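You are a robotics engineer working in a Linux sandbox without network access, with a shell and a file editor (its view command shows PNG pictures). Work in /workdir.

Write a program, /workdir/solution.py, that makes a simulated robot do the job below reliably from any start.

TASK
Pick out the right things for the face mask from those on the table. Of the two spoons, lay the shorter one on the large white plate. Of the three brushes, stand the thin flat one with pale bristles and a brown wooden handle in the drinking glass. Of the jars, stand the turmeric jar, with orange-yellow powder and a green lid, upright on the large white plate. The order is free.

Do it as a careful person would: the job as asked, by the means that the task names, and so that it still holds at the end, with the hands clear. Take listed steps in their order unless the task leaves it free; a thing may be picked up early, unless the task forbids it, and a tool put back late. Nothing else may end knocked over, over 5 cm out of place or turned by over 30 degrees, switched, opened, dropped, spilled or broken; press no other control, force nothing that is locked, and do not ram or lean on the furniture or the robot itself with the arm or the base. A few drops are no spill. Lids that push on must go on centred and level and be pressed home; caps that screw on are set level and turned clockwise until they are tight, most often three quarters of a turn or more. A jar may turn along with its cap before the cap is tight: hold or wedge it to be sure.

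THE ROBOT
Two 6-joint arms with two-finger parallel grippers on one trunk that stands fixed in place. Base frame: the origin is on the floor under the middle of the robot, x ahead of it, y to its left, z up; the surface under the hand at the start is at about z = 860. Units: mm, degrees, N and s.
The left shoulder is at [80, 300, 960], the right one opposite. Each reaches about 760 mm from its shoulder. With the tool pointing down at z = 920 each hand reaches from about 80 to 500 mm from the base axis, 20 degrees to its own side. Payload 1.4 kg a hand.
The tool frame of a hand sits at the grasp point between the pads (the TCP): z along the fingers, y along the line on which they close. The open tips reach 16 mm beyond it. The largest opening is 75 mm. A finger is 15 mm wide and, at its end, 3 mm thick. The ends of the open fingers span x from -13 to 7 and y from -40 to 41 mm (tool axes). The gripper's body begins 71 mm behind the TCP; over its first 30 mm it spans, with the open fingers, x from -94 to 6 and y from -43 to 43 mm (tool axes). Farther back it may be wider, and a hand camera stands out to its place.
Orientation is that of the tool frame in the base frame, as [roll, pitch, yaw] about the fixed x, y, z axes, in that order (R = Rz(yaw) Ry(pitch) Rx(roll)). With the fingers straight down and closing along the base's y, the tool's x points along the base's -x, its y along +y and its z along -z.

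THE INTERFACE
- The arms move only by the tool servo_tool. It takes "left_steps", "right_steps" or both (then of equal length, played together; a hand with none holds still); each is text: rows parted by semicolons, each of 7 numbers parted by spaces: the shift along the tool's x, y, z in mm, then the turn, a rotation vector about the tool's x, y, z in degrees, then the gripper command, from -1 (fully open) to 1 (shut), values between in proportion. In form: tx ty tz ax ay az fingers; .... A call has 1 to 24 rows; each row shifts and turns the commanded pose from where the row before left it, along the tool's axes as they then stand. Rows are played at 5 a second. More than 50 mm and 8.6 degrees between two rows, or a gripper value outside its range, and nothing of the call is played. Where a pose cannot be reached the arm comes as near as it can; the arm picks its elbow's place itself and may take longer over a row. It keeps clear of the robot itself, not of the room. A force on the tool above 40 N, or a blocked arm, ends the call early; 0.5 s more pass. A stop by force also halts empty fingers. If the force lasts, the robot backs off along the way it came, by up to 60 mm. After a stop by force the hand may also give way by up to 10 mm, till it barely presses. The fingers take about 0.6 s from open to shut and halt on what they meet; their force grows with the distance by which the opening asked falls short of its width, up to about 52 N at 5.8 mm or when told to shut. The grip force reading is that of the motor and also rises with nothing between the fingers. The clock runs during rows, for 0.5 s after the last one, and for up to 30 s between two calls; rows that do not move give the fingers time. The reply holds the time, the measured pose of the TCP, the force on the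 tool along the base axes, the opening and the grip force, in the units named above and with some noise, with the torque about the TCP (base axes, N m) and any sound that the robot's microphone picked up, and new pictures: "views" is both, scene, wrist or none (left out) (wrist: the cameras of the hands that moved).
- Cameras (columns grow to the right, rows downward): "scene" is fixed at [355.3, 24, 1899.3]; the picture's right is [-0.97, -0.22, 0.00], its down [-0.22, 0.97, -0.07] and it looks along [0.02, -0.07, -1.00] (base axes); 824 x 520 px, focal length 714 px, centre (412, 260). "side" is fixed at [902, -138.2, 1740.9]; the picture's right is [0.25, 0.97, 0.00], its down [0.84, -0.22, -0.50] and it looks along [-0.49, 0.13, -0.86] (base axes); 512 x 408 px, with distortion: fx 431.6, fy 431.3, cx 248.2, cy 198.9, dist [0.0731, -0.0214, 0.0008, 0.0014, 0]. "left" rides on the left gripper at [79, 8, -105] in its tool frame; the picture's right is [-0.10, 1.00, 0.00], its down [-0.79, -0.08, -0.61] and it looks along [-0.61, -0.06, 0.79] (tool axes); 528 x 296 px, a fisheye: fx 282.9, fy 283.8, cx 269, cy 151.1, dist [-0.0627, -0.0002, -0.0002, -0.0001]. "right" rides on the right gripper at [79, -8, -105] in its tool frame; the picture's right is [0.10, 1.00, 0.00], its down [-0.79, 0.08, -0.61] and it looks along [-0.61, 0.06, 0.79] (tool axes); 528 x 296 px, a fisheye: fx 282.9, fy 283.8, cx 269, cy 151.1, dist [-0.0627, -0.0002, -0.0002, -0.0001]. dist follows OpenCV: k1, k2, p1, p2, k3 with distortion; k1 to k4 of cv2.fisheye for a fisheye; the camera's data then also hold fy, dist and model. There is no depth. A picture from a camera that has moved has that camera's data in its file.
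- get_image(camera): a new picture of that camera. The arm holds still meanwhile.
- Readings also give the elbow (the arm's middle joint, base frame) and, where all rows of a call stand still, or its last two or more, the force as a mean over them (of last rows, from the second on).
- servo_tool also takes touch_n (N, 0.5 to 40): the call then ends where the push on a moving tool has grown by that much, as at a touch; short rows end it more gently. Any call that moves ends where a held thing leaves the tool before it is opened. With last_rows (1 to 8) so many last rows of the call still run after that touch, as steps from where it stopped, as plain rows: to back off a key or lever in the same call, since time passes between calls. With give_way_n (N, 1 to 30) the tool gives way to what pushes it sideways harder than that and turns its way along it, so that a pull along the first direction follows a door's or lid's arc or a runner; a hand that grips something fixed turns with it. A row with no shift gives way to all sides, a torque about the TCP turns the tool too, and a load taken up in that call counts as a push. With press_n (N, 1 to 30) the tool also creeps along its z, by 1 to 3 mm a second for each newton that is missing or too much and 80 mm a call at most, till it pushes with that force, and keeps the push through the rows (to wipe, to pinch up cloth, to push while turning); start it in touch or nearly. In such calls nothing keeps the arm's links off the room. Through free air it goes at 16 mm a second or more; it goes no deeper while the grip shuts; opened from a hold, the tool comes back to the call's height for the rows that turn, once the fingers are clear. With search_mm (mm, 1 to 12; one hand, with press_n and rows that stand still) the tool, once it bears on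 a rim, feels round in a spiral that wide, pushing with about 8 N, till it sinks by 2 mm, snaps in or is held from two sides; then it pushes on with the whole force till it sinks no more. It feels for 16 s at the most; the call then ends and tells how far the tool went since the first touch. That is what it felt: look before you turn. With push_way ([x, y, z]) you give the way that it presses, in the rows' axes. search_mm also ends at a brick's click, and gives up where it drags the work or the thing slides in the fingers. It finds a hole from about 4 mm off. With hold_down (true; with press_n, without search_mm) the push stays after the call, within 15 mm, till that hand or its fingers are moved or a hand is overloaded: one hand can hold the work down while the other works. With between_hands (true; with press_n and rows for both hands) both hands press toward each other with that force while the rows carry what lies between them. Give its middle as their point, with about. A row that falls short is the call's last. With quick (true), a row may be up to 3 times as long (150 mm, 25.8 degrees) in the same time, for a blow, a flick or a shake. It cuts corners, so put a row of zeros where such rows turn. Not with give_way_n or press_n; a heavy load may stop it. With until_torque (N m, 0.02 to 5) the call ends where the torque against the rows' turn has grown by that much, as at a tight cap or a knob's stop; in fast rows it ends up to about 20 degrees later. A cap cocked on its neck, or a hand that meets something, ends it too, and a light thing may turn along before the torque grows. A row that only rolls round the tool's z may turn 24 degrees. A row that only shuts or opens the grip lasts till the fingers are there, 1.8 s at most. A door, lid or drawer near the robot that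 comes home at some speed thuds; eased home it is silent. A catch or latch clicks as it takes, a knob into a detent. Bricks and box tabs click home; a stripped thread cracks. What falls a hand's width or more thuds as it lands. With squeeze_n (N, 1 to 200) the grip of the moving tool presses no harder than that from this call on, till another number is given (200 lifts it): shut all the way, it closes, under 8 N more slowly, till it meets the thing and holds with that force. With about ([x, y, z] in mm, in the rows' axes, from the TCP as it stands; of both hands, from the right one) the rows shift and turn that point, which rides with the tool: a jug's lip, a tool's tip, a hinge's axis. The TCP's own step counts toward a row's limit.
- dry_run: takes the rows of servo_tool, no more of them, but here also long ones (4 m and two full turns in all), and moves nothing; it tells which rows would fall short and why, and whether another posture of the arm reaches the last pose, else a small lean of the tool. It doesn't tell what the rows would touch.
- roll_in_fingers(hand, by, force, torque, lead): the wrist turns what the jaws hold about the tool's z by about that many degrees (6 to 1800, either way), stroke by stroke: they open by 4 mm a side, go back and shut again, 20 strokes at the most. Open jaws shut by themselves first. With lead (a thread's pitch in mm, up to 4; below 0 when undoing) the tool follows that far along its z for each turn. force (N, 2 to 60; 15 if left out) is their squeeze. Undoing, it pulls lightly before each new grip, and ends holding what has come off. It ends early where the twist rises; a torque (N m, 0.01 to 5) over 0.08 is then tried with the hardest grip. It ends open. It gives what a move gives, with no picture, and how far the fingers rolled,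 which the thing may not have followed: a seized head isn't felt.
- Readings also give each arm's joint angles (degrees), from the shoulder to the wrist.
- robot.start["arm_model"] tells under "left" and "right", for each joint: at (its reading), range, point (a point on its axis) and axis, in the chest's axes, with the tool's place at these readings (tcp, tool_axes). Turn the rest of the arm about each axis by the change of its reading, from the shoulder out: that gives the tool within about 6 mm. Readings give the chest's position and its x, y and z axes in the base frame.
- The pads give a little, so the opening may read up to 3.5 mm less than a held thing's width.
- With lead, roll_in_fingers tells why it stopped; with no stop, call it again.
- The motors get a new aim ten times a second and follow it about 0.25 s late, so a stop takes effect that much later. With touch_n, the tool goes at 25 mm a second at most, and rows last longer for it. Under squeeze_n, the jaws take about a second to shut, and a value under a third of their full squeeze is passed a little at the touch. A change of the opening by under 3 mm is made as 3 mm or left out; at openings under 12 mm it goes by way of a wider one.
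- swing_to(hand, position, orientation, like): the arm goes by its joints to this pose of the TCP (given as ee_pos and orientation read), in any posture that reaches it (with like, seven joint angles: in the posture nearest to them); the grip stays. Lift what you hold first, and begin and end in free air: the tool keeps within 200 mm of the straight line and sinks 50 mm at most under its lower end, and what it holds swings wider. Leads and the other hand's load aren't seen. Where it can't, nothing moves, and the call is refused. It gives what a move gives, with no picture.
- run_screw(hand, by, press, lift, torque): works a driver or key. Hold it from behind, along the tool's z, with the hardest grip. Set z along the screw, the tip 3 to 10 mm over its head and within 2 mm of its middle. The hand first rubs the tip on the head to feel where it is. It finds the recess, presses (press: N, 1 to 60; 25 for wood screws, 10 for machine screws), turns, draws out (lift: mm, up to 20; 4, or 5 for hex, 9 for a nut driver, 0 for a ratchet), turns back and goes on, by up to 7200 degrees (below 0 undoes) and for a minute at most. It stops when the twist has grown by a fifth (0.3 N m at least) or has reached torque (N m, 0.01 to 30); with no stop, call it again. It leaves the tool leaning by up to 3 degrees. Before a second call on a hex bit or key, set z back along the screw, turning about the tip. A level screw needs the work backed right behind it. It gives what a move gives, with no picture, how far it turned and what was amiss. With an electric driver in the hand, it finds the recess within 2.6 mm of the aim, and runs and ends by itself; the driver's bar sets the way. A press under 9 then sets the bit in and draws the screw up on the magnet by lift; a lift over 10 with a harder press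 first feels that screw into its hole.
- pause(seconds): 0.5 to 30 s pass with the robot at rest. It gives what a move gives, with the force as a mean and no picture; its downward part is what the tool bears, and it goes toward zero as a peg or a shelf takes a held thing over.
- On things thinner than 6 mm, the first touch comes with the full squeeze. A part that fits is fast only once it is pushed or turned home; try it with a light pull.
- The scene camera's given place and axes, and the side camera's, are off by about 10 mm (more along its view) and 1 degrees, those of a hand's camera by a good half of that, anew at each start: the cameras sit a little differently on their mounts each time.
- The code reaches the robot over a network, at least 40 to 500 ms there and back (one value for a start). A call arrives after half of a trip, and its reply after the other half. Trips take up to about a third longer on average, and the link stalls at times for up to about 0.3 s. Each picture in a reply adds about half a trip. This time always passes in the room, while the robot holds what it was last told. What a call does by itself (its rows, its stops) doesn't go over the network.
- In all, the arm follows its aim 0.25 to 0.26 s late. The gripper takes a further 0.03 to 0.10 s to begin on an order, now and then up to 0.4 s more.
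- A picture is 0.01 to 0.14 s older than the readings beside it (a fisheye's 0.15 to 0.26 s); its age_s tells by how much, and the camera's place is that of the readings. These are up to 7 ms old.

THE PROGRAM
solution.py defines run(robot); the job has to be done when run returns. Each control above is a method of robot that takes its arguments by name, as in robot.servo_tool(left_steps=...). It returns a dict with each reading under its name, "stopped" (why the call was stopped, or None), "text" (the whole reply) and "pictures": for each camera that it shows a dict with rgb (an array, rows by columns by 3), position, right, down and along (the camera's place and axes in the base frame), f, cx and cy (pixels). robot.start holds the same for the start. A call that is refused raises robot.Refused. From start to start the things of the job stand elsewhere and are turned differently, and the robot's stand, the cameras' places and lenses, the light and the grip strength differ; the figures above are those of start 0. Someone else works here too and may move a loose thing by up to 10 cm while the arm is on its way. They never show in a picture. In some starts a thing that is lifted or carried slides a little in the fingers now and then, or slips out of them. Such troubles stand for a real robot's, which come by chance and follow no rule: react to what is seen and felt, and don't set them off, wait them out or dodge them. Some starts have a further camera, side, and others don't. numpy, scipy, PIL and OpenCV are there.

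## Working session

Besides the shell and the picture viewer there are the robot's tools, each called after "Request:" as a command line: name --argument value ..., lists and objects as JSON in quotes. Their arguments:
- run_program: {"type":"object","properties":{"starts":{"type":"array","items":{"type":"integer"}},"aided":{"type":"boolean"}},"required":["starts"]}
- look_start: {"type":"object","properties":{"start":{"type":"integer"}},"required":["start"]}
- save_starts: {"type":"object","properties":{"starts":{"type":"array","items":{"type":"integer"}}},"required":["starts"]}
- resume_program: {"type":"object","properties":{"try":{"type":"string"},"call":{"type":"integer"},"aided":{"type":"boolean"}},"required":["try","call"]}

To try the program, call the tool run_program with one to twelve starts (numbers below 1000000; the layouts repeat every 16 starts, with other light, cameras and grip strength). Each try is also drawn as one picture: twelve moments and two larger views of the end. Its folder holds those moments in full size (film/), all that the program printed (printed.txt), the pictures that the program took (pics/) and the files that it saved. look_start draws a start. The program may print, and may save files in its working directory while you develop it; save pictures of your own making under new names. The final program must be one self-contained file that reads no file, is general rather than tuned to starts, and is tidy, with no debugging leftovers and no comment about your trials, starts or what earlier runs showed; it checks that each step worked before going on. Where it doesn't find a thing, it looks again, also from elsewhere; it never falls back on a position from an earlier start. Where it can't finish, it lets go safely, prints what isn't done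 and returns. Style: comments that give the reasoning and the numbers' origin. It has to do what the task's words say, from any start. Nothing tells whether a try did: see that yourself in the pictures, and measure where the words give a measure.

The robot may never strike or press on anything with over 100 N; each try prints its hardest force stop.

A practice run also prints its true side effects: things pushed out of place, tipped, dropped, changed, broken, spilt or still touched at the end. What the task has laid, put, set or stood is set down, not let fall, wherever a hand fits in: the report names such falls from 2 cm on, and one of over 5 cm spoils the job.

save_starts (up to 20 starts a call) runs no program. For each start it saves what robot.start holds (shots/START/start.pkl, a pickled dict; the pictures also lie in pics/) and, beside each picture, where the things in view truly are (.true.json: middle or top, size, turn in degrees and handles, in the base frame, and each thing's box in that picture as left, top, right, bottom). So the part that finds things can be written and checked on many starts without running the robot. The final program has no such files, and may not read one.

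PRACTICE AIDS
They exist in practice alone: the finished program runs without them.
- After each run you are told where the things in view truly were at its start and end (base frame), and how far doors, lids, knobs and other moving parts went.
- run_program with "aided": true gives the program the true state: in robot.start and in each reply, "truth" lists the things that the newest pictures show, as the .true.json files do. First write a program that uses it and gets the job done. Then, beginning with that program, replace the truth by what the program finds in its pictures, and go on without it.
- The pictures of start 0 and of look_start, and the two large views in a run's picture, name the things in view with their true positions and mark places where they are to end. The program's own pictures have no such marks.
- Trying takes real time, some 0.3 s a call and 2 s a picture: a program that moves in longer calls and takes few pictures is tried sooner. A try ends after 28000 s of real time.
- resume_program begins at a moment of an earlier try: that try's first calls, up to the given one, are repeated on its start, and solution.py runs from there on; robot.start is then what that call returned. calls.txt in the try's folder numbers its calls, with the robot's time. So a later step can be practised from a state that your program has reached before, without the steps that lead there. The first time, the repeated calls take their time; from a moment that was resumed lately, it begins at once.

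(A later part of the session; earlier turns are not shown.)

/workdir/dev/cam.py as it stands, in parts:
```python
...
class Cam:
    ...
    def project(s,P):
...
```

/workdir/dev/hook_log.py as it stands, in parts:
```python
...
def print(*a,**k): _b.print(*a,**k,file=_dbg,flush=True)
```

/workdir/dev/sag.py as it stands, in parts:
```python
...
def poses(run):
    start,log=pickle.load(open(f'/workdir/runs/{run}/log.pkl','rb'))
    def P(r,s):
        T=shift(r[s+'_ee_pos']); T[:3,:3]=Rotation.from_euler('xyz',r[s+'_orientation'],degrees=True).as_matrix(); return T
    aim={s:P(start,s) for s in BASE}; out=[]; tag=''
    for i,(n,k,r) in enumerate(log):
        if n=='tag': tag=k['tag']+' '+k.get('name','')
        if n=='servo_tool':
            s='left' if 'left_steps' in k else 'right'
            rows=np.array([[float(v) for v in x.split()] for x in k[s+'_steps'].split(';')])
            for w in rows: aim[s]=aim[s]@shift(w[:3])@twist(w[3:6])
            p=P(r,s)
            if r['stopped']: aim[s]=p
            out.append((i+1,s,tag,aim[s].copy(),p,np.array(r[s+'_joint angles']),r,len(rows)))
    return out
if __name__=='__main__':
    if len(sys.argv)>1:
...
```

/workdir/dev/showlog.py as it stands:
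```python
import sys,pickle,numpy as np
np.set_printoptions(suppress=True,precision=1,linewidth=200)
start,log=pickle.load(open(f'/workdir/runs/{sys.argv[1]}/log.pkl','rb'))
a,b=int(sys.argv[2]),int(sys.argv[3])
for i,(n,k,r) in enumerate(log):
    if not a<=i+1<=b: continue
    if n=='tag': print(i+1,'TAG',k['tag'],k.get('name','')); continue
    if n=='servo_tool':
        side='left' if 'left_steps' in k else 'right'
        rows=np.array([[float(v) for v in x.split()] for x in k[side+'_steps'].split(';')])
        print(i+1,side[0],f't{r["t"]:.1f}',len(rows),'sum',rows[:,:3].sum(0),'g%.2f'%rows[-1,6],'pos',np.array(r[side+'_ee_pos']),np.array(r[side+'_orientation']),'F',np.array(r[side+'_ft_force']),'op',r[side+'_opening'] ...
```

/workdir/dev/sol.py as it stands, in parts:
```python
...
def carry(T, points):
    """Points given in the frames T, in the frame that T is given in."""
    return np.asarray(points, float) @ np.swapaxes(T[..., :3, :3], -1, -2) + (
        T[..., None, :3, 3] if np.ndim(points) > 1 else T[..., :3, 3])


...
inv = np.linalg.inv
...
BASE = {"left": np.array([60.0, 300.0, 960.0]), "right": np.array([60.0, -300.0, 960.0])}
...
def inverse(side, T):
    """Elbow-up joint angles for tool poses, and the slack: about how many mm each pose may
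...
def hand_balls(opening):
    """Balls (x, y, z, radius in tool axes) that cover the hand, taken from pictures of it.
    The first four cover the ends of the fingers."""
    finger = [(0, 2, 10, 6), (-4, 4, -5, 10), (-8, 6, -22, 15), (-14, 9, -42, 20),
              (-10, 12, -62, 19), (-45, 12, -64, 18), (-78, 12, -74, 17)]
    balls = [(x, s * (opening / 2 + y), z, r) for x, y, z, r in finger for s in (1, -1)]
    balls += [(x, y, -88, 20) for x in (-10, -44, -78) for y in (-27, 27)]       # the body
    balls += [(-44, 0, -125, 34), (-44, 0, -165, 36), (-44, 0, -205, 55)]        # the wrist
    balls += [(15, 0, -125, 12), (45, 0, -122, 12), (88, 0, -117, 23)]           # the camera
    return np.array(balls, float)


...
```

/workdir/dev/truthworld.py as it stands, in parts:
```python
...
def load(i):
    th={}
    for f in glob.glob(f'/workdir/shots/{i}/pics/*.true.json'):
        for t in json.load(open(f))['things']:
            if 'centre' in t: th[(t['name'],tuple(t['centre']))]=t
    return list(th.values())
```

```bash
cd /workdir && for k in 2 3 4 5 7 8 9; do echo == $k; tail -n 12 runs/007_start$k/printed.txt | cut -c1-300; done | head -60; python3 dev/showlog.py 007_start5 124 150 | cut -c1-190; python3 - <<'E'
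import pickle
start,log=pickle.load(open('/workdir/runs/007_start5/log.pkl','rb'))
last=None
for i,(n,k,r) in enumerate(log):
    for t in r.get('truth',[]):
        if t['name']=='tumbler' and t['centre']!=last: print(i+1,n,t['centre'],t['tilt']); last=t['centre']
E
```

```text
== 2
== 3
  File "solution.py", line 718, in run
    try: _run0(rec)
         ~~~~~^^^^^
  File "solution.py", line 699, in run
    Job(robot).do()
    ~~~~~~~~~~~~~^^
  File "solution.py", line 681, in do
    hand = self.hands[plan.side]
                      ^^^^^^^^^
AttributeError: 'NoneType' object has no attribute 'side'
== 4
== 5
== 7
  File "solution.py", line 718, in run
    try: _run0(rec)
         ~~~~~^^^^^
  File "solution.py", line 699, in run
    Job(robot).do()
    ~~~~~~~~~~~~~^^
  File "solution.py", line 681, in do
    hand = self.hands[plan.side]
                      ^^^^^^^^^
AttributeError: 'NoneType' object has no attribute 'side'
== 8
== 9
  File "solution.py", line 718, in run
    try: _run0(rec)
         ~~~~~^^^^^
  File "solution.py", line 699, in run
    Job(robot).do()
    ~~~~~~~~~~~~~^^
  File "solution.py", line 681, in do
    hand = self.hands[plan.side]
                      ^^^^^^^^^
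AttributeError: 'NoneType' object has no attribute 'side'
124 TAG lifted brush
127 r t119.2 15 sum [-114.8  116.5 -123.3] g1.00 pos [ 529.     2.1 1063.3] [ 179.7   80.8 -165.4] F [7.6 4.8 1.5] op 5.7 59.3 
128 r t120.4 3 sum [-5.9  0.3 -3. ] g1.00 pos [ 527.2    1.9 1069.2] [-179.7   81.3 -164.7] F [ 2.2  2.  -0.6] op 5.7 58.5 
129 TAG above brush
132 r t123.8 12 sum [97.  -0.1  1.4] g1.00 pos [513.8  -2.3 988.2] [ 176.2   82.6 -168.8] F [-0.1 -0.6  2.2] op 5.7 58.9 
133 r t125.3 4 sum [11.4  0.6  2.3] g1.00 pos [516.7  -0.5 987.6] [ 168.4   84.2 -176.8] F [-0.8 -1.2  4.8] op 5.7 59.2 
134 r t126.7 4 sum [10.2 -0.4 -1.2] g1.00 pos [516.1  -1.2 987. ] [158.   85.5 172.6] F [-0.5 -0.8  5.2] op 5.7 58.9 
135 r t128.0 3 sum [ 0.3  0.1 -1.8] g1.00 pos [515.5  -1.7 987.2] [154.8  85.7 169.3] F [-0.1  0.1  5.1] op 5.7 58.7 
136 r t129.0 2 sum [ 3.   0.2 -0.1] g1.00 pos [515.2  -1.8 986.9] [152.   85.9 166.4] F [ 0.2 -1.9  6. ] op 5.7 58.8 
137 r t130.0 2 sum [3.  0.2 0. ] g1.00 pos [515.4  -1.9 986.7] [146.3  86.2 160.6] F [-0.8 -2.   5. ] op 5.7 58.6 
138 r t131.1 2 sum [ 3.   0.3 -0.1] g1.00 pos [515.5  -1.9 986.4] [141.2  86.5 155.5] F [-0.9 -1.   5.9] op 5.7 58.9 
139 r t132.1 2 sum [ 3.   0.3 -0.1] g1.00 pos [515.8  -1.6 986.1] [132.3  86.7 146.5] F [-1.  -1.4  6. ] op 5.7 59.3 
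140 TAG down brush
142 r t133.5 3 sum [-4.   0.  -0.6] g1.00 pos [515.9  -1.5 986.6] [132.   86.7 146.2] F [ 0.5 -1.2  3.5] op 5.7 59.5 
143 r t135.4 5 sum [0. 0. 0.] g0.17 pos [513.8  -0.6 980.5] [151.6  85.9 166.3] F [ 0.4 -0.9  3.8] op 30.7 0.1 
144 TAG open brush
146 r t138.0 9 sum [-14.9   0.  -72.1] g0.17 pos [444.  -17.8 982.4] [ 174.7   83.7 -170.4] F [ 4.1  3.9 -1.1] op 30.7 0.1 
147 TAG left brush
149 r t142.8 19 sum [  13.3 -539.1  -81.9] g0.17 pos [ 256.8 -519.  1036.7] [-179.9   26.2  131.9] F [-2.8  3.  -4.5] op 30.7 0.0 
150 TAG survey 
2 get_image [509.0, -3.0, 906.0] 0
134 servo_tool [510.0, -3.0, 906.0] 0
137 servo_tool [510.0, -2.0, 906.0] 0
143 servo_tool [511.0, -2.0, 906.0] 0
146 servo_tool [470.0, -3.0, 906.0] 0
149 servo_tool [470.0, -31.0, 906.0] 0
```

View /workdir/runs/007_start5/film.png

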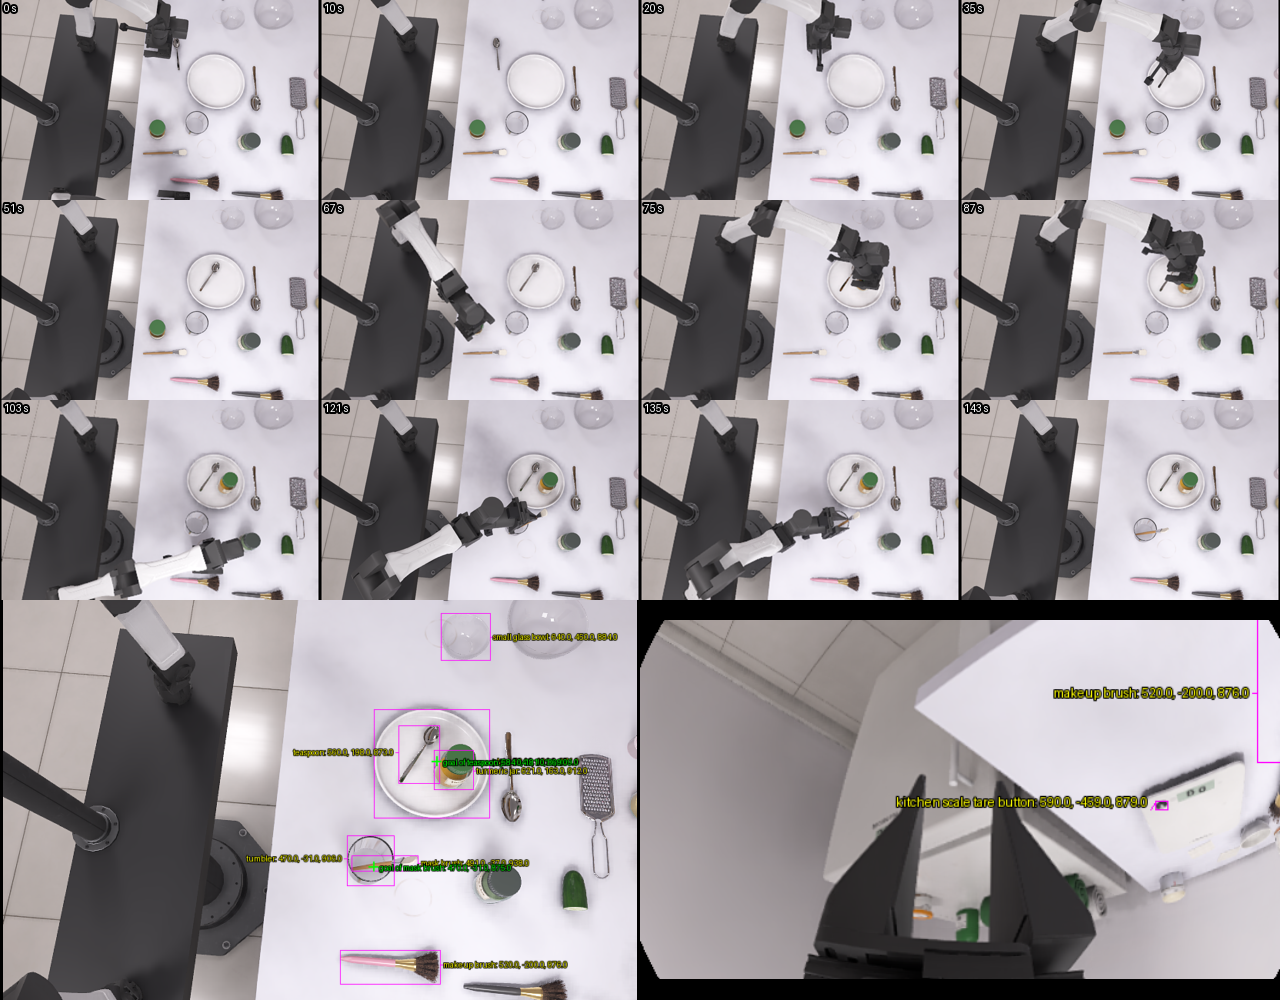

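```bash
cd /workdir && cat > dev/tagsheet.py <<'E'
import sys,pickle,numpy as np,cv2
def tagged(run):
    start,log=pickle.load(open(f'/workdir/runs/{run}/log.pkl','rb'))
    cur=None; out=[]
    for i,(n,k,r) in enumerate(log):
        if n=='tag': cur=k
        elif n=='get_image':
            for cam,p in r['pictures'].items(): out.append((i+1,cur,cam,p,r.get('truth')))
    return out
def tile(ims,cols,w=None):
    w=w or max(i.shape[1] for i in ims)
    ims=[cv2.resize(i,(w,int(i.shape[0]*w/i.shape[1])),interpolation=cv2.INTER_AREA if w<i.shape[1] else cv2.INTER_CUBIC) for i in ims]
    h=max(i.shape[0] for i in ims)
    S=np.zeros((h*((len(ims)+cols-1)//cols),w*cols,3),np.uint8)
    for j,i in enumerate(ims): S[j//cols*h:j//cols*h+i.shape[0],j%cols*w:(j%cols+1)*w]=i
    return S
def label(im,t):
    im=np.ascontiguousarray(im).copy(); cv2.putText(im,t,(4,14),0,0.5,(0,0,0),3); cv2.putText(im,t,(4,14),0,0.5,(255,255,0),1); return im
def save(S,f='/workdir/dev/out/s.png'): cv2.imwrite(f,S[...,::-1])
if __name__=='__main__':
    run=sys.argv[1]; a,b=int(sys.argv[2]),int(sys.argv[3]); cams=sys.argv[4] if len(sys.argv)>4 else 'left right'
    ims=[label(p['rgb'],f"{i} {t['tag']} {t.get('name','')}") for i,t,cam,p,_ in tagged(run) if a<=i<=b and cam in cams]
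    save(tile(ims,3,528))
E
python3 dev/tagsheet.py 007_start5 115 152 "left right scene side"
```

```text
(no output)
```

View /workdir/dev/out/s.png

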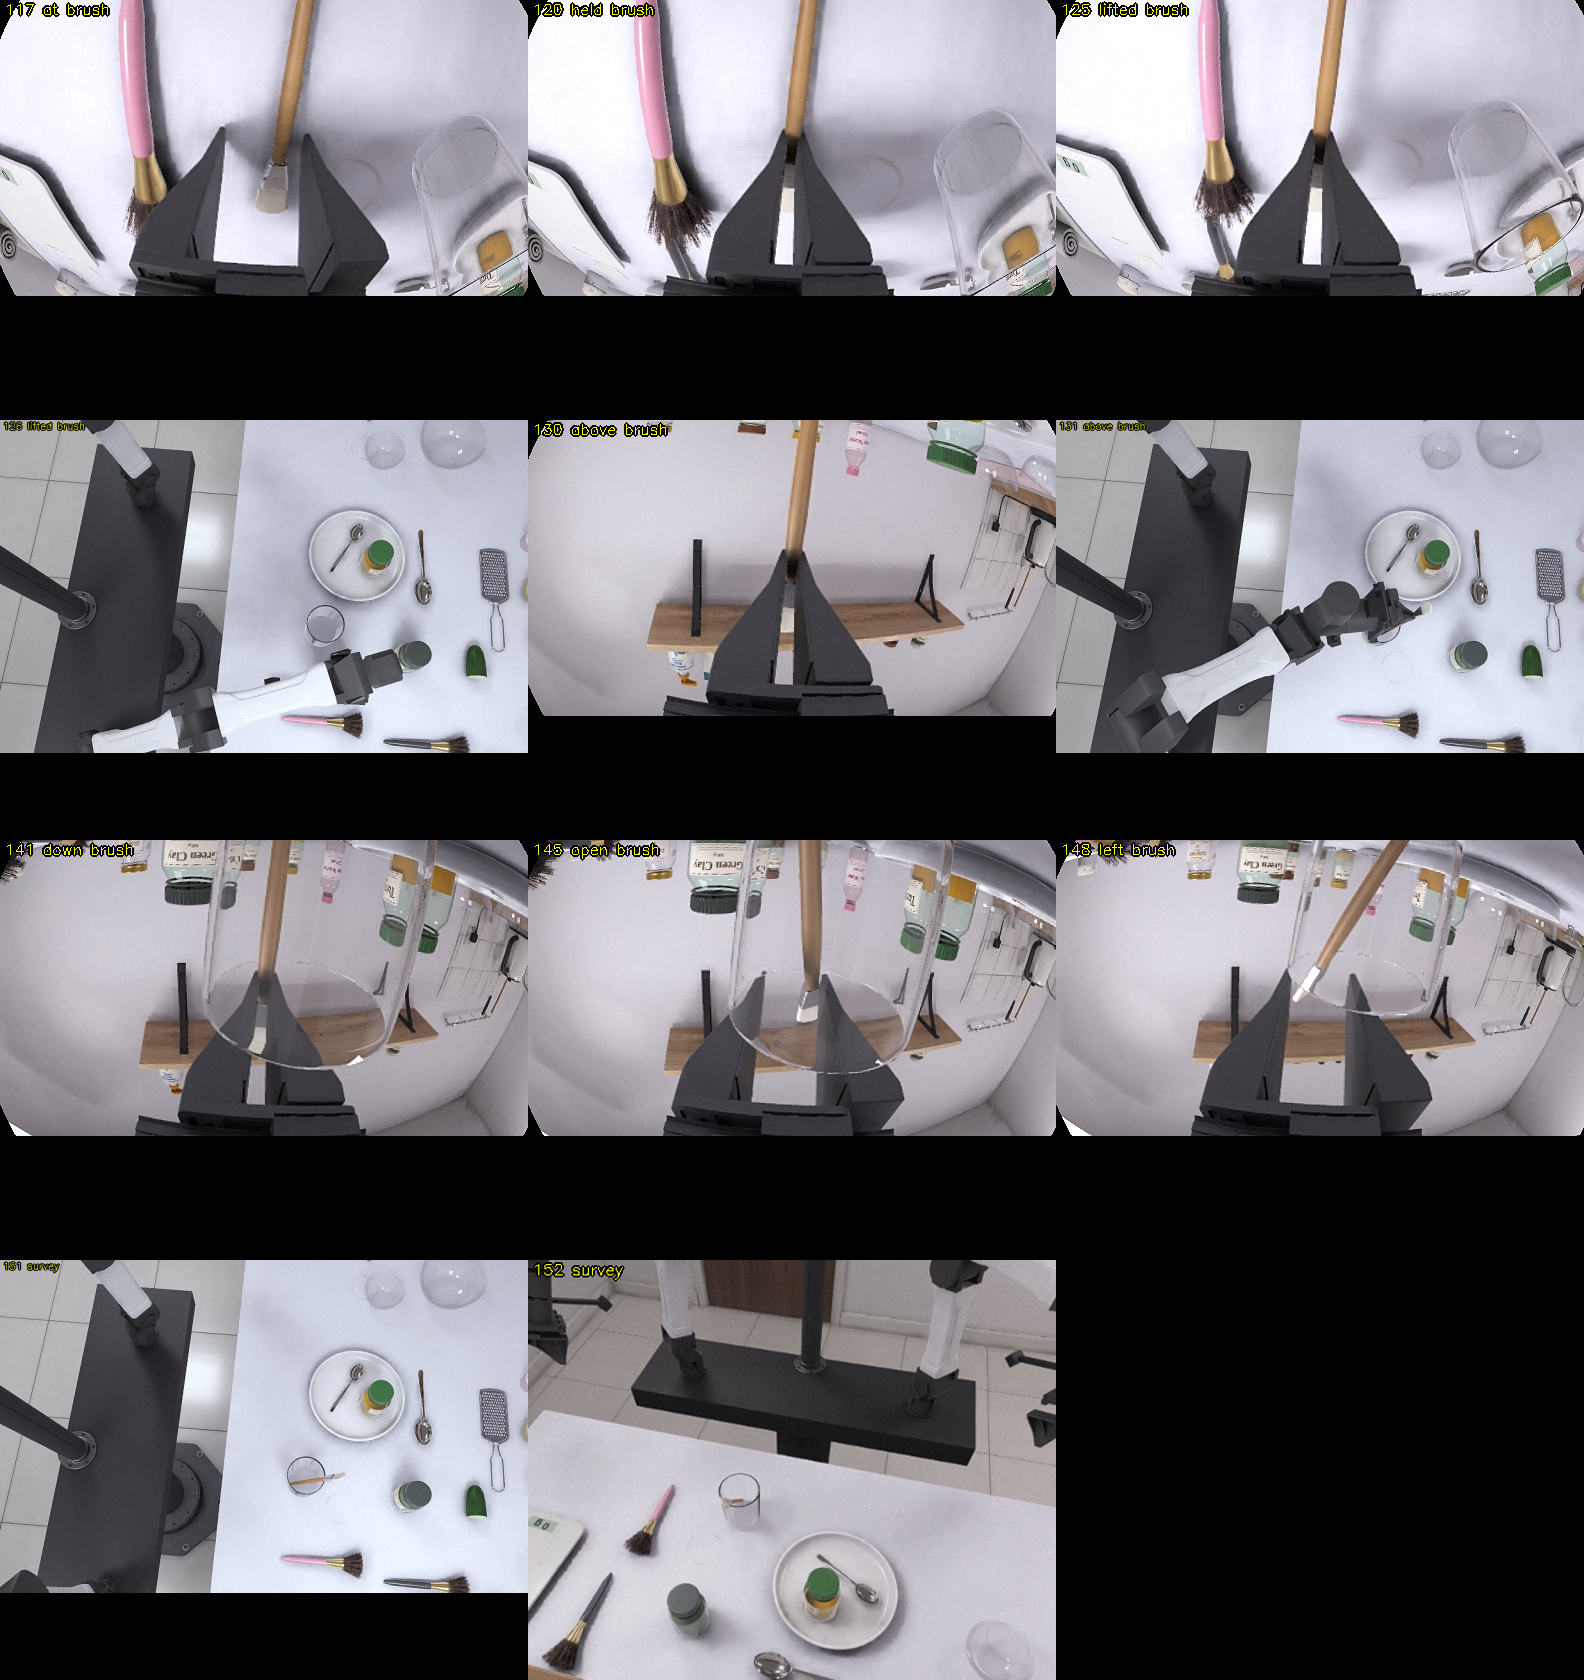

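```bash
cd /workdir && cat > dev/inhand.py <<'E'
import sys,glob,numpy as np
sys.path.insert(0,'/workdir/dev')
from sol import *
from tagsheet import tagged
np.set_printoptions(suppress=True,precision=1,linewidth=200)
NM={'brush':'mask brush','spoon':'teaspoon','jar':'turmeric jar'}
name=sys.argv[1]
for run in sorted(glob.glob('/workdir/runs/'+(sys.argv[2] if len(sys.argv)>2 else '00[67]_*'))):
    run=run.split('/')[-1]
    try: T=tagged(run)
    except Exception as e: continue
    ref=None; line=''
    for i,t,cam,p,truth in T:
        if t.get('name')!=name or cam not in BASE or t['tag'] not in('held','lifted','above','down'): continue
        tr=[x for x in truth if x['name']==NM[name]]
        if not tr: continue
        c=np.array(tr[0]['centre']); loc=carry(inv(t['pose']),c)
        if t['tag']=='held':
            if line: print(line)
            ref=loc; line=f"{run[-6:]} {t['side'][0]} held {loc}"
        elif ref is not None:
            line+=f" | {t['tag'][:2]} {c-carry(t['pose'],ref)}"
            if t['tag']=='above': line+=f" q{inverse(t['side'],t['pose'])[0].round(0)}"
    print(line)
E
python3 dev/inhand.py brush;  python3 dev/inhand.py jar
```

```text
start0 r held [18.9 -1.  14.5] | li [ 2.5 -1.9 -1.7] | ab [ 2.6 -0.1 -7.8] q[ 11.   7. 106.  -6.  18.  -5.] | do [ 2.5  2.3 -6. ]
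start1 r held [-9.4 -3.8 21.9] | li [ 0.7 -2.2 -0.9] | ab [-5.7 -3.5 -0.1] q[ 19.  29.  84.  59.  23. -69.] | do [-6.3 -2.7  0.8]
start1 r held [16.  -0.4 15.6] | li [ 0.4 -1.7 -1.3] | ab [ -0.8  -4.6 -13.6] q[32. 28. 77.  0. -2.  1.] | do [ -2.2  -4.  -11.6]
start2 r held [-18.1   1.   14.5] | li [ 0.   0.7 -0.5] | ab [-0.1 -0.9 -1. ] q[ 16.  35.  74.  69.   9. -74.] | do [-0.   1.2  0.5]
start2 r held [17.2  2.9 12.5] | li [ 0.1 -1.7 -0.9] | ab [-2.8  1.2  7. ] q[ 6. 27. 79.  0.  9. -2.] | do [-3.6  0.9  9.8]
start3 r held [-13.9  -3.6  19.4] | li [ 0.2  1.5 -0.8] | ab [-5.8  2.3  0.6] q[  2.  30.  82.  65.  14. -72.] | do [-7.   0.8  2. ]
start3 r held [16.2  4.2 14.9] | li [-0.3 -0.9 -3.1]
start4 r held [14.7  1.1 16.8] | li [-0.1 -1.7 -0.6] | ab [ 1.3 -0.4 -9.8] q[20. 27. 75. 10. -5.  1.] | do [ 1.6 -2.2 -8.1]
start5 r held [20.  -9.  11.3] | li [ 1.5 -3.5 -1.8] | ab [ 11.6  -1.3 -19.7] q[ 40.  16. 103. -19. -24.   4.] | do [ 14.   -2.1 -15.3]
start6 r held [20.3  0.5 10.5] | li [ 1.5 -0.9 -1.7] | ab [ 10.8  -7.6 -12.5] q[ 11.  -6. 123.  -5.  46. -17.] | do [  7.5 -12.5  -6.3]

start8 r held [18.2  2.4  9.4] | li [ 0.7 -2.9 -0.6] | ab [-0.9  1.5 -2.3] q[ 16.  40.  69. -12.  -0.  -0.] | do [ 0.1 -1.1 -1.4]
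start9 r held [18.9  1.1 12.7] | li [  1.2  -3.1 -18.3]
start9 r held [18.   1.1 12.6] | li [ 1.4 -0.5 -1.3] | ab [ 0.9 -0.3 -4.9] q[19. 36. 66.  4. -3.  1.]
start0 l held [ 2.7 -2.5  1.1] | li [ 1.3  1.8 -1.1] | ab [0.9 1.5 2.8] q[-17.  36.  72.  31. -16.  16.] | do [0.8 1.2 3.4]
start1 l held [7.5 1.8 6.7] | li [-0.5  0.2 -1. ] | ab [-1.1 -4.4 -0.4] q[-4. 50. 52. 28.  3. -2.] | do [-0.4 -4.4  0.3]
start2 l held [ 3.1  5.5 -1.1] | li [ 0.3  0.3 -0.3] | ab [-1.  -7.3 -0.7] q[-22.  47.  57.  30.   1.  -1.] | do [-1.2 -6.3 -0.3]
start3 l held [ 1.  -2.8 -0.1] | li [ 1.5  0.6 -0.8] | ab [-3.6  1.2  1.5] q[-19.  46.  58.  29.  -1.   1.] | do [-2.8  1.8  1.5]
start4 l held [ 1.  -3.2  3.5] | li [ 0.6 -0.1  0.1] | ab [-2.7  0.2  0.3] q[-21.  44.  59.  34.   0.  -1.] | do [-2.9  0.7  0.3]
start5 l held [0.6 7.3 2.1] | li [ 0.7  1.4 -1.2] | ab [-0.7 -8.1 -1.1] q[-13.  40.  63.  37.  -5.   5.] | do [-1.5 -8.  -1. ]
start6 r held [-5.5 -2.1 -2.6] | li [-0.1 -0.2 -0.4] | ab [ 3.7 -8.1 -2.8] q[ 34.  47.  61.  34. -24.  25.] | do [ 2.1 -5.6 -1.5]
start7 l held [0.5 0.2 2.3] | li [-0.2 -0.3 -0.5]
start8 l held [ 3.3 -3.8  0.9] | li [ 0.5  2.4 -0.9] | ab [-0.7  0.9 -1.1] q[-15.  43.  62.  33.   3.  -3.] | do [-0.5  1.2 -0.3]
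start9 l held [ 3.2 -4.2  2.4] | li [-0.6 -0.6 -0. ] | ab [-3.1  1.8  1.8] q[-17.  49.  52.  28.  -2.   2.] | do [-2.5  2.6  1.2]
```

```bash
cd /workdir && cut -c1-150 runs/007_start9/dbg.txt | grep -v "^touch\|far \|near " ; cut -c1-150 runs/007_start3/dbg.txt | head -12 | tail -n 9; python3 dev/showlog.py 007_start7 76 86 | cut -c1-170;  python3 dev/showlog.py 007_start3 186 198 | cut -c1-170
```

```text
  28 at spoon true [462.0, 135.0, 867.0] -61.0 0 [860.0, 874.0] expected [462. 135. 865.] -61 open 42.1
grip spoon 4.3
  31 held spoon true [461.0, 130.0, 868.0] -60.0 33 [854.0, 882.0] expected [462. 135. 865.] -61 open 4.3
  36 lifted spoon true [448.0, 134.0, 899.0] -60.0 33 [884.0, 914.0] expected [462. 135. 865.] -61 open 4.3
SETBACK stopped in row 6 (left hand): the held thing left the tool; the commanded pose is now the measured one
  40 setback spoon true [475.0, 174.0, 867.0] -58.0 5 [859.0, 875.0] expected [0. 0. 5.] 0 open 0.0
  64 at spoon true [475.0, 174.0, 867.0] -58.0 5 [859.0, 875.0] expected [475. 174. 865.] -58 open 42.1
grip spoon 4.3
  67 held spoon true [474.0, 171.0, 868.0] -56.0 37 [854.0, 883.0] expected [475. 174. 865.] -58 open 4.3
  72 lifted spoon true [463.0, 174.0, 901.0] -56.0 37 [886.0, 916.0] expected [475. 174. 865.] -58 open 4.3
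arrived [-4.  -0.6 12.1] slack 27.78033186659252 23.34961657666372
  80 above spoon true [710.0, 106.0, 920.0] -69.0 139 [899.0, 941.0] expected [715.3 105.4 910.1] -72 open 1.6
  95 down spoon true [724.0, 106.0, 877.0] -69.0 141 [856.0, 899.0] expected [727.3 105.4 876.1] -72 open 1.6
  99 open spoon true [731.0, 107.0, 874.0] -92.0 176 [863.0, 885.0] expected [727.3 105.4 876.1] -72 open 27.5
  102 left spoon true [731.0, 107.0, 874.0] -92.0 176 [863.0, 885.0] expected [727.3 105.4 876.1] -72 open 27.5
  120 at jar true [514.0, -84.0, 906.0] 157.0 0 [860.0, 953.0] expected [514. -84. 906.] 157 open 75.1
grip jar 61.0
  123 held jar true [511.0, -87.0, 906.0] 157.0 0 [860.0, 953.0] expected [514. -84. 906.] 157 open 61.0
  129 lifted jar true [498.0, -88.0, 941.0] 156.0 3 [893.0, 990.0] expected [514. -84. 906.] 157 open 61.0
arrived [-9.5  1.   0.3] slack 36.83767146271538 37.183579515962606
  135 above jar true [656.0, 105.0, 955.0] 179.0 3 [907.0, 1003.0] expected [660. 107. 946.] 180 open 61.0
  147 down jar true [670.0, 106.0, 913.0] 179.0 2 [865.0, 961.0] expected [672. 107. 912.] 180 open 61.0
  151 open jar true [668.0, 106.0, 912.0] 179.0 0 [866.0, 959.0] expected [672. 107. 912.] 180 open 75.1
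  154 left jar true [668.0, 106.0, 912.0] 179.0 0 [866.0, 959.0] expected [672. 107. 912.] 180 open 75.1
  175 at brush true [449.0, -232.0, 864.0] -83.0 0 [859.0, 869.0] expected [ 449. -232.  865.] -83 open 41.9
grip brush 9.7
  178 held brush true [449.0, -231.0, 864.0] -84.0 1 [859.0, 869.0] expected [ 449. -232.  865.] -83 open 9.7
  183 lifted brush true [425.0, -237.0, 868.0] -88.0 110 [851.0, 885.0] expected [ 449. -232.  865.] -83 open 10.4
SETBACK stopped in row 1 (right hand): the held thing left the tool; the commanded pose is now the measured one
  187 setback brush true [413.0, -237.0, 864.0] -91.0 180 [859.0, 869.0] expected [0. 0. 5.] 0 open 0.0
  211 at brush true [413.0, -237.0, 864.0] -91.0 180 [859.0, 869.0] expected [ 413. -237.  865.] -91 open 41.9
grip brush 9.5
  214 held brush true [414.0, -236.0, 864.0] -92.0 179 [859.0, 869.0] expected [ 413. -237.  865.] -91 open 9.5
  219 lifted brush true [404.0, -236.0, 899.0] -93.0 177 [895.0, 904.0] expected [ 413. -237.  865.] -91 open 9.4
arrived [ 2.1 -0.  -4.9] slack 51.118447212103604 96.69130202633164
  225 above brush true [681.0, -100.0, 1047.0] 5.0 102 [967.0, 1127.0] expected [ 681.6 -100.6 1053.5] 15 open 8.5
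SETBACK stopped in row 3 (right hand): the held thing left the tool; the commanded pose is now the measured one
  230 setback brush true [685.0, -90.0, 938.0] 26.0 61 [868.0, 1008.0] expected [0. 0. 5.] 0 open 0.0
  26 at spoon true [473.0, 76.0, 867.0] 111.0 0 [860.0, 874.0] expected [473.  76. 865.] 111 open 42.2
grip spoon 4.8
  29 held spoon true [473.0, 76.0, 868.0] 106.0 19 [856.0, 879.0] expected [473.  76. 865.] 111 open 4.8
  35 lifted spoon true [462.0, 77.0, 902.0] 106.0 19 [891.0, 914.0] expected [473.  76. 865.] 111 open 4.8
arrived [-3.1 -2.7  9. ] slack 36.703520786517686 32.81040704195567
  40 above spoon true [704.0, 110.0, 919.0] 93.0 134 [888.0, 950.0] expected [703.4 109.1 910.1] 96 open 1.7
touch True [ 5.3 -0.6 -6.8]
  54 down spoon true [722.0, 108.0, 878.0] 93.0 137 [850.0, 906.0] expected [715.4 109.1 876.1] 96 open 1.7
  58 open spoon true [726.0, 111.0, 874.0] 106.0 176 [863.0, 885.0] expected [715.4 109.1 876.1] 96 open 27.5
76 l t76.3 4 sum [-8.9  1.3 -4.8] g1.00 pos [428.   91.7 934.7] [-177.9   43.2  123.7] F [-1.   1.4 -3.6] op 61.8 55.4 
77 l t77.6 3 sum [-9.1  2.  -2.6] g1.00 pos [431.4  89.2 944.6] [-178.2   43.5  123.5] F [-3.4  1.6 -6. ] op 61.8 56.3 
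78 TAG lifted jar
81 l t81.1 12 sum [-56.3 208.8  54.5] g1.00 pos [609.2 194.8 946.8] [-180.    42.8  169.5] F [-10.1   2.3  -4.8] op 61.1 51.2 
82 l t82.3 3 sum [-10.    4.6   8.7] g1.00 pos [627.2 196.9 949. ] [180.   43.7 169.9] F [-6.8  1.5 -2.5] op 62.3 0.2 
83 l t83.5 3 sum [ 3.6 -0.6 -2.3] g1.00 pos [632.  197.3 956.2] [179.6  45.3 169.7] F [ 5.8 -2.2  2.4] op 51.6 55.2 
84 TAG setback jar
187 r t214.2 6 sum [0. 0. 0.] g1.00 pos [ 480.7 -290.   877.1] [177.2  -5.5  71.2] F [ 1.7 -1.2  4.2] op 9.5 58.7 
188 TAG held brush
190 r t216.9 7 sum [ -0.2  -4.6 -40.8] g1.00 pos [ 461.7 -286.8  897.2] [178.4  -5.4  71.1] F [ 2.4 -0.9 -1.4] op 5.4 59.5 
191 r t218.5 4 sum [ 0.6  7.3 -9.8] g1.00 pos [ 468.  -289.1  912.2] [177.6  -5.5  71. ] F [-2.7  1.2 -2. ] op 5.4 59.1 
192 TAG lifted brush
195 r t225.5 23 sum [ 38.3 223.9 -74.6] g1.00 pos [ 626.7 -178.2 1069.3] [ 179.4   73.8 -166. ] F [-0.8 -0.2 -1.1] op 0.0 45.4 stopped in row 23 (right hand): the held th
196 TAG setback brush
```

```bash
cd /workdir/dev && python3 - <<'E'
import glob
from tagsheet import *
ims=[]
for run in sorted(glob.glob('/workdir/runs/00[67]_*')):
    run=run.split('/')[-1]
    for i,t,cam,p,tr in tagged(run):
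        if t.get('name')=='brush' and cam in('left','right') and t['tag'] in('held','lifted'):
            c=p['rgb'][70:230,215:315]
            c=cv2.resize((255*(c/255.)**0.6).astype(np.uint8),None,fx=2,fy=2,interpolation=cv2.INTER_CUBIC)
            ims.append(label(c,f"{run[-1]} {t['tag'][:2]} {t['opening']} ln{np.degrees(np.arcsin(-t['pose'][2,0])):.0f}"))
save(tile(ims,8,200))
E
```

```text
(no output)
```

View /workdir/dev/out/s.png

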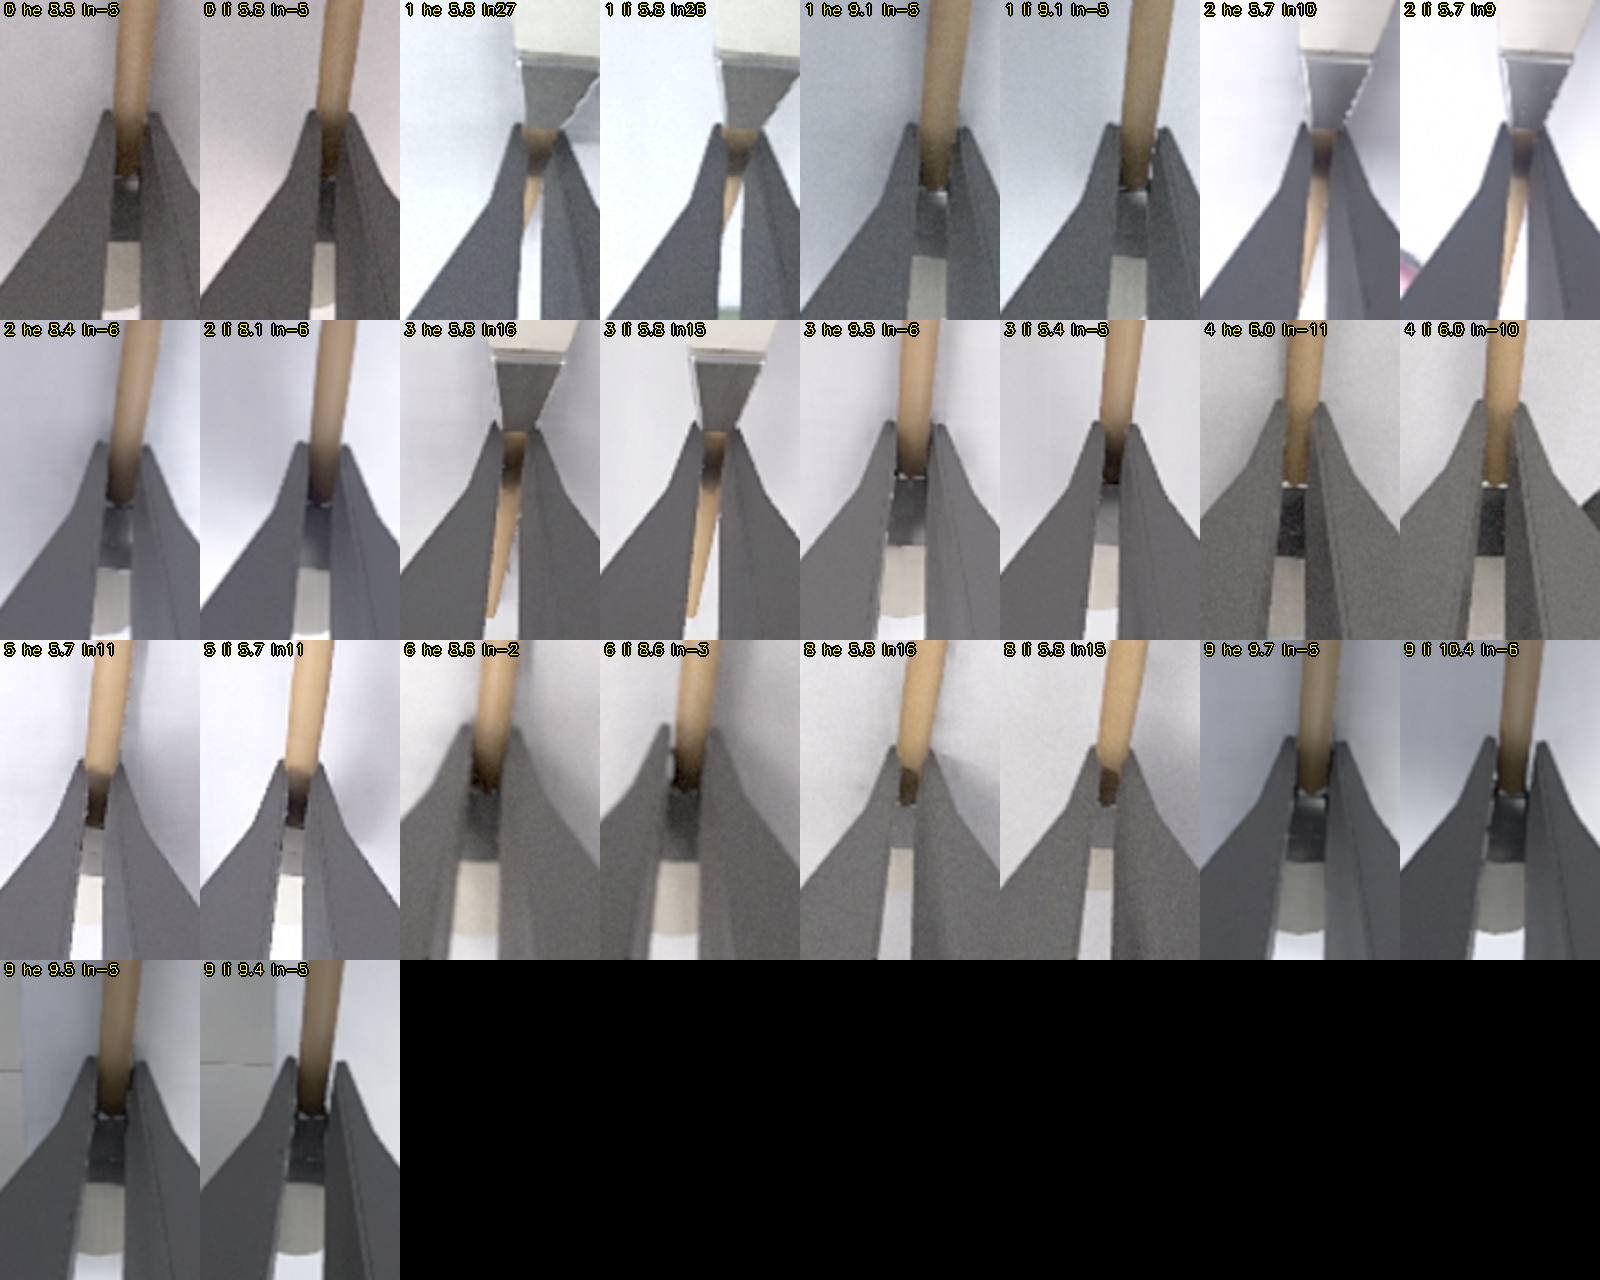

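```bash
cd /workdir/dev && cat cam.py | head -50; python3 - <<'E'
import glob
from tagsheet import *
from cam import Cam
ims=[]
for run in sorted(glob.glob('/workdir/runs/00[67]_*')):
    run=run.split('/')[-1]
    for i,t,cam,p,tr in tagged(run):
        if t.get('name')=='brush' and cam=='scene' and t['tag'] in('above',) and t['T'][2,0]>0.5:
            C=Cam(p); u,v=C.project(t['pose'][:3,3][None]-[0,0,60])[0]
            s=90*p['f']/714
            M=np.array([[200/s,0,200-u*200/s],[0,200/s,200-v*200/s]])
            ims.append(label(cv2.warpAffine(p['rgb'],M,(400,400),flags=cv2.INTER_CUBIC),run[-1]))
save(tile(ims,4,400))
E
```

```text
import numpy as np, cv2
from kin import rv
class Cam:
    def __init__(s,pic):
        s.rgb=pic['rgb']; s.p=np.array(pic['position'],float)
        u,_,vt=np.linalg.svd(np.array([pic['right'],pic['down'],pic['along']]).T); s.R=u@vt
        s.f=np.array([pic['f'],pic.get('fy',pic['f'])]); s.c=np.array([pic['cx'],pic['cy']])-0.5
        s.model=pic.get('model'); s.k=np.array(pic.get('dist',np.zeros(5)),float)
    def moved(s,d):
        import copy; o=copy.copy(s); o.p=s.p+d[:3]; o.R=rv(d[3:6])@s.R; return o
    def project(s,P):
        X=(np.asarray(P,float)-s.p)@s.R; k=s.k
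        if s.model=='fisheye':
            r=np.hypot(X[...,0],X[...,1])+1e-9; t=np.arctan2(r,X[...,2]); t2=t*t
            xy=X[...,:2]*(t*(1+t2*(k[0]+t2*(k[1]+t2*(k[2]+t2*k[3]))))/r)[...,None]
        else:
            xy=X[...,:2]/np.maximum(X[...,2:],1); x,y=xy[...,0],xy[...,1]; r2=x*x+y*y
            g=1+r2*(k[0]+r2*(k[1]+r2*k[4]))
            xy=np.stack([x*g+2*k[2]*x*y+k[3]*(r2+2*x*x),y*g+k[2]*(r2+2*y*y)+2*k[3]*x*y],-1)
        return xy*s.f+s.c
    def rays(s,uv):
        xy=(np.asarray(uv,float)-s.c)/s.f; k=s.k
        if s.model=='fisheye':
            d=np.hypot(xy[...,0],xy[...,1])+1e-9; t=d.copy()
            for _ in range(10): t2=t*t; t=d/(1+t2*(k[0]+t2*(k[1]+t2*(k[2]+t2*k[3]))))
            v=np.concatenate([xy*(np.sin(t)/d)[...,None],np.cos(t)[...,None]],-1)
        else:
            u=cv2.undistortPoints(xy.reshape(-1,1,2),np.eye(3),k).reshape(xy.shape)
            v=np.concatenate([u,np.ones_like(u[...,:1])],-1); v/=np.linalg.norm(v,axis=-1,keepdims=True)
        return v@s.R.T
    def on_plane(s,uv,z):
        v=s.rays(uv); return s.p+v*((z-s.p[2])/v[...,2:])
def circle(c,r,z,n=60):
    a=np.linspace(0,2*np.pi,n+1); return np.stack([c[0]+r*np.cos(a),c[1]+r*np.sin(a),z+0*a],1)
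def truth_curves(truth):
    C=[]
    for t in truth:
        n=t['name']; c=t.get('centre')
        if n=='plate': C+=[circle(c,111.5,882)]
        if n=='tumbler': C+=[circle(c,40,952)]
        if n=='lid': C+=[circle(c,26.5,956)]
        if n=='turmeric jar': C+=[circle(c,31,862)]
        if n in('mask brush','teaspoon','makeup brush'):
            a=np.radians(t['yaw']); d=np.array([np.cos(a),np.sin(a),0])
            C+=[np.array(c)+np.linspace(-.5,.5,12)[:,None]*d*t['size'][0]]
    return C
def overlay(cam,C,k=2,col=(0,0,255),im=None):
    if im is None: im=cv2.resize(cam.rgb[...,::-1],None,fx=k,fy=k,interpolation=cv2.INTER_CUBIC)
    for c in C:
        if (((c-cam.p)@cam.R)[:,2]<5).any(): continue
```

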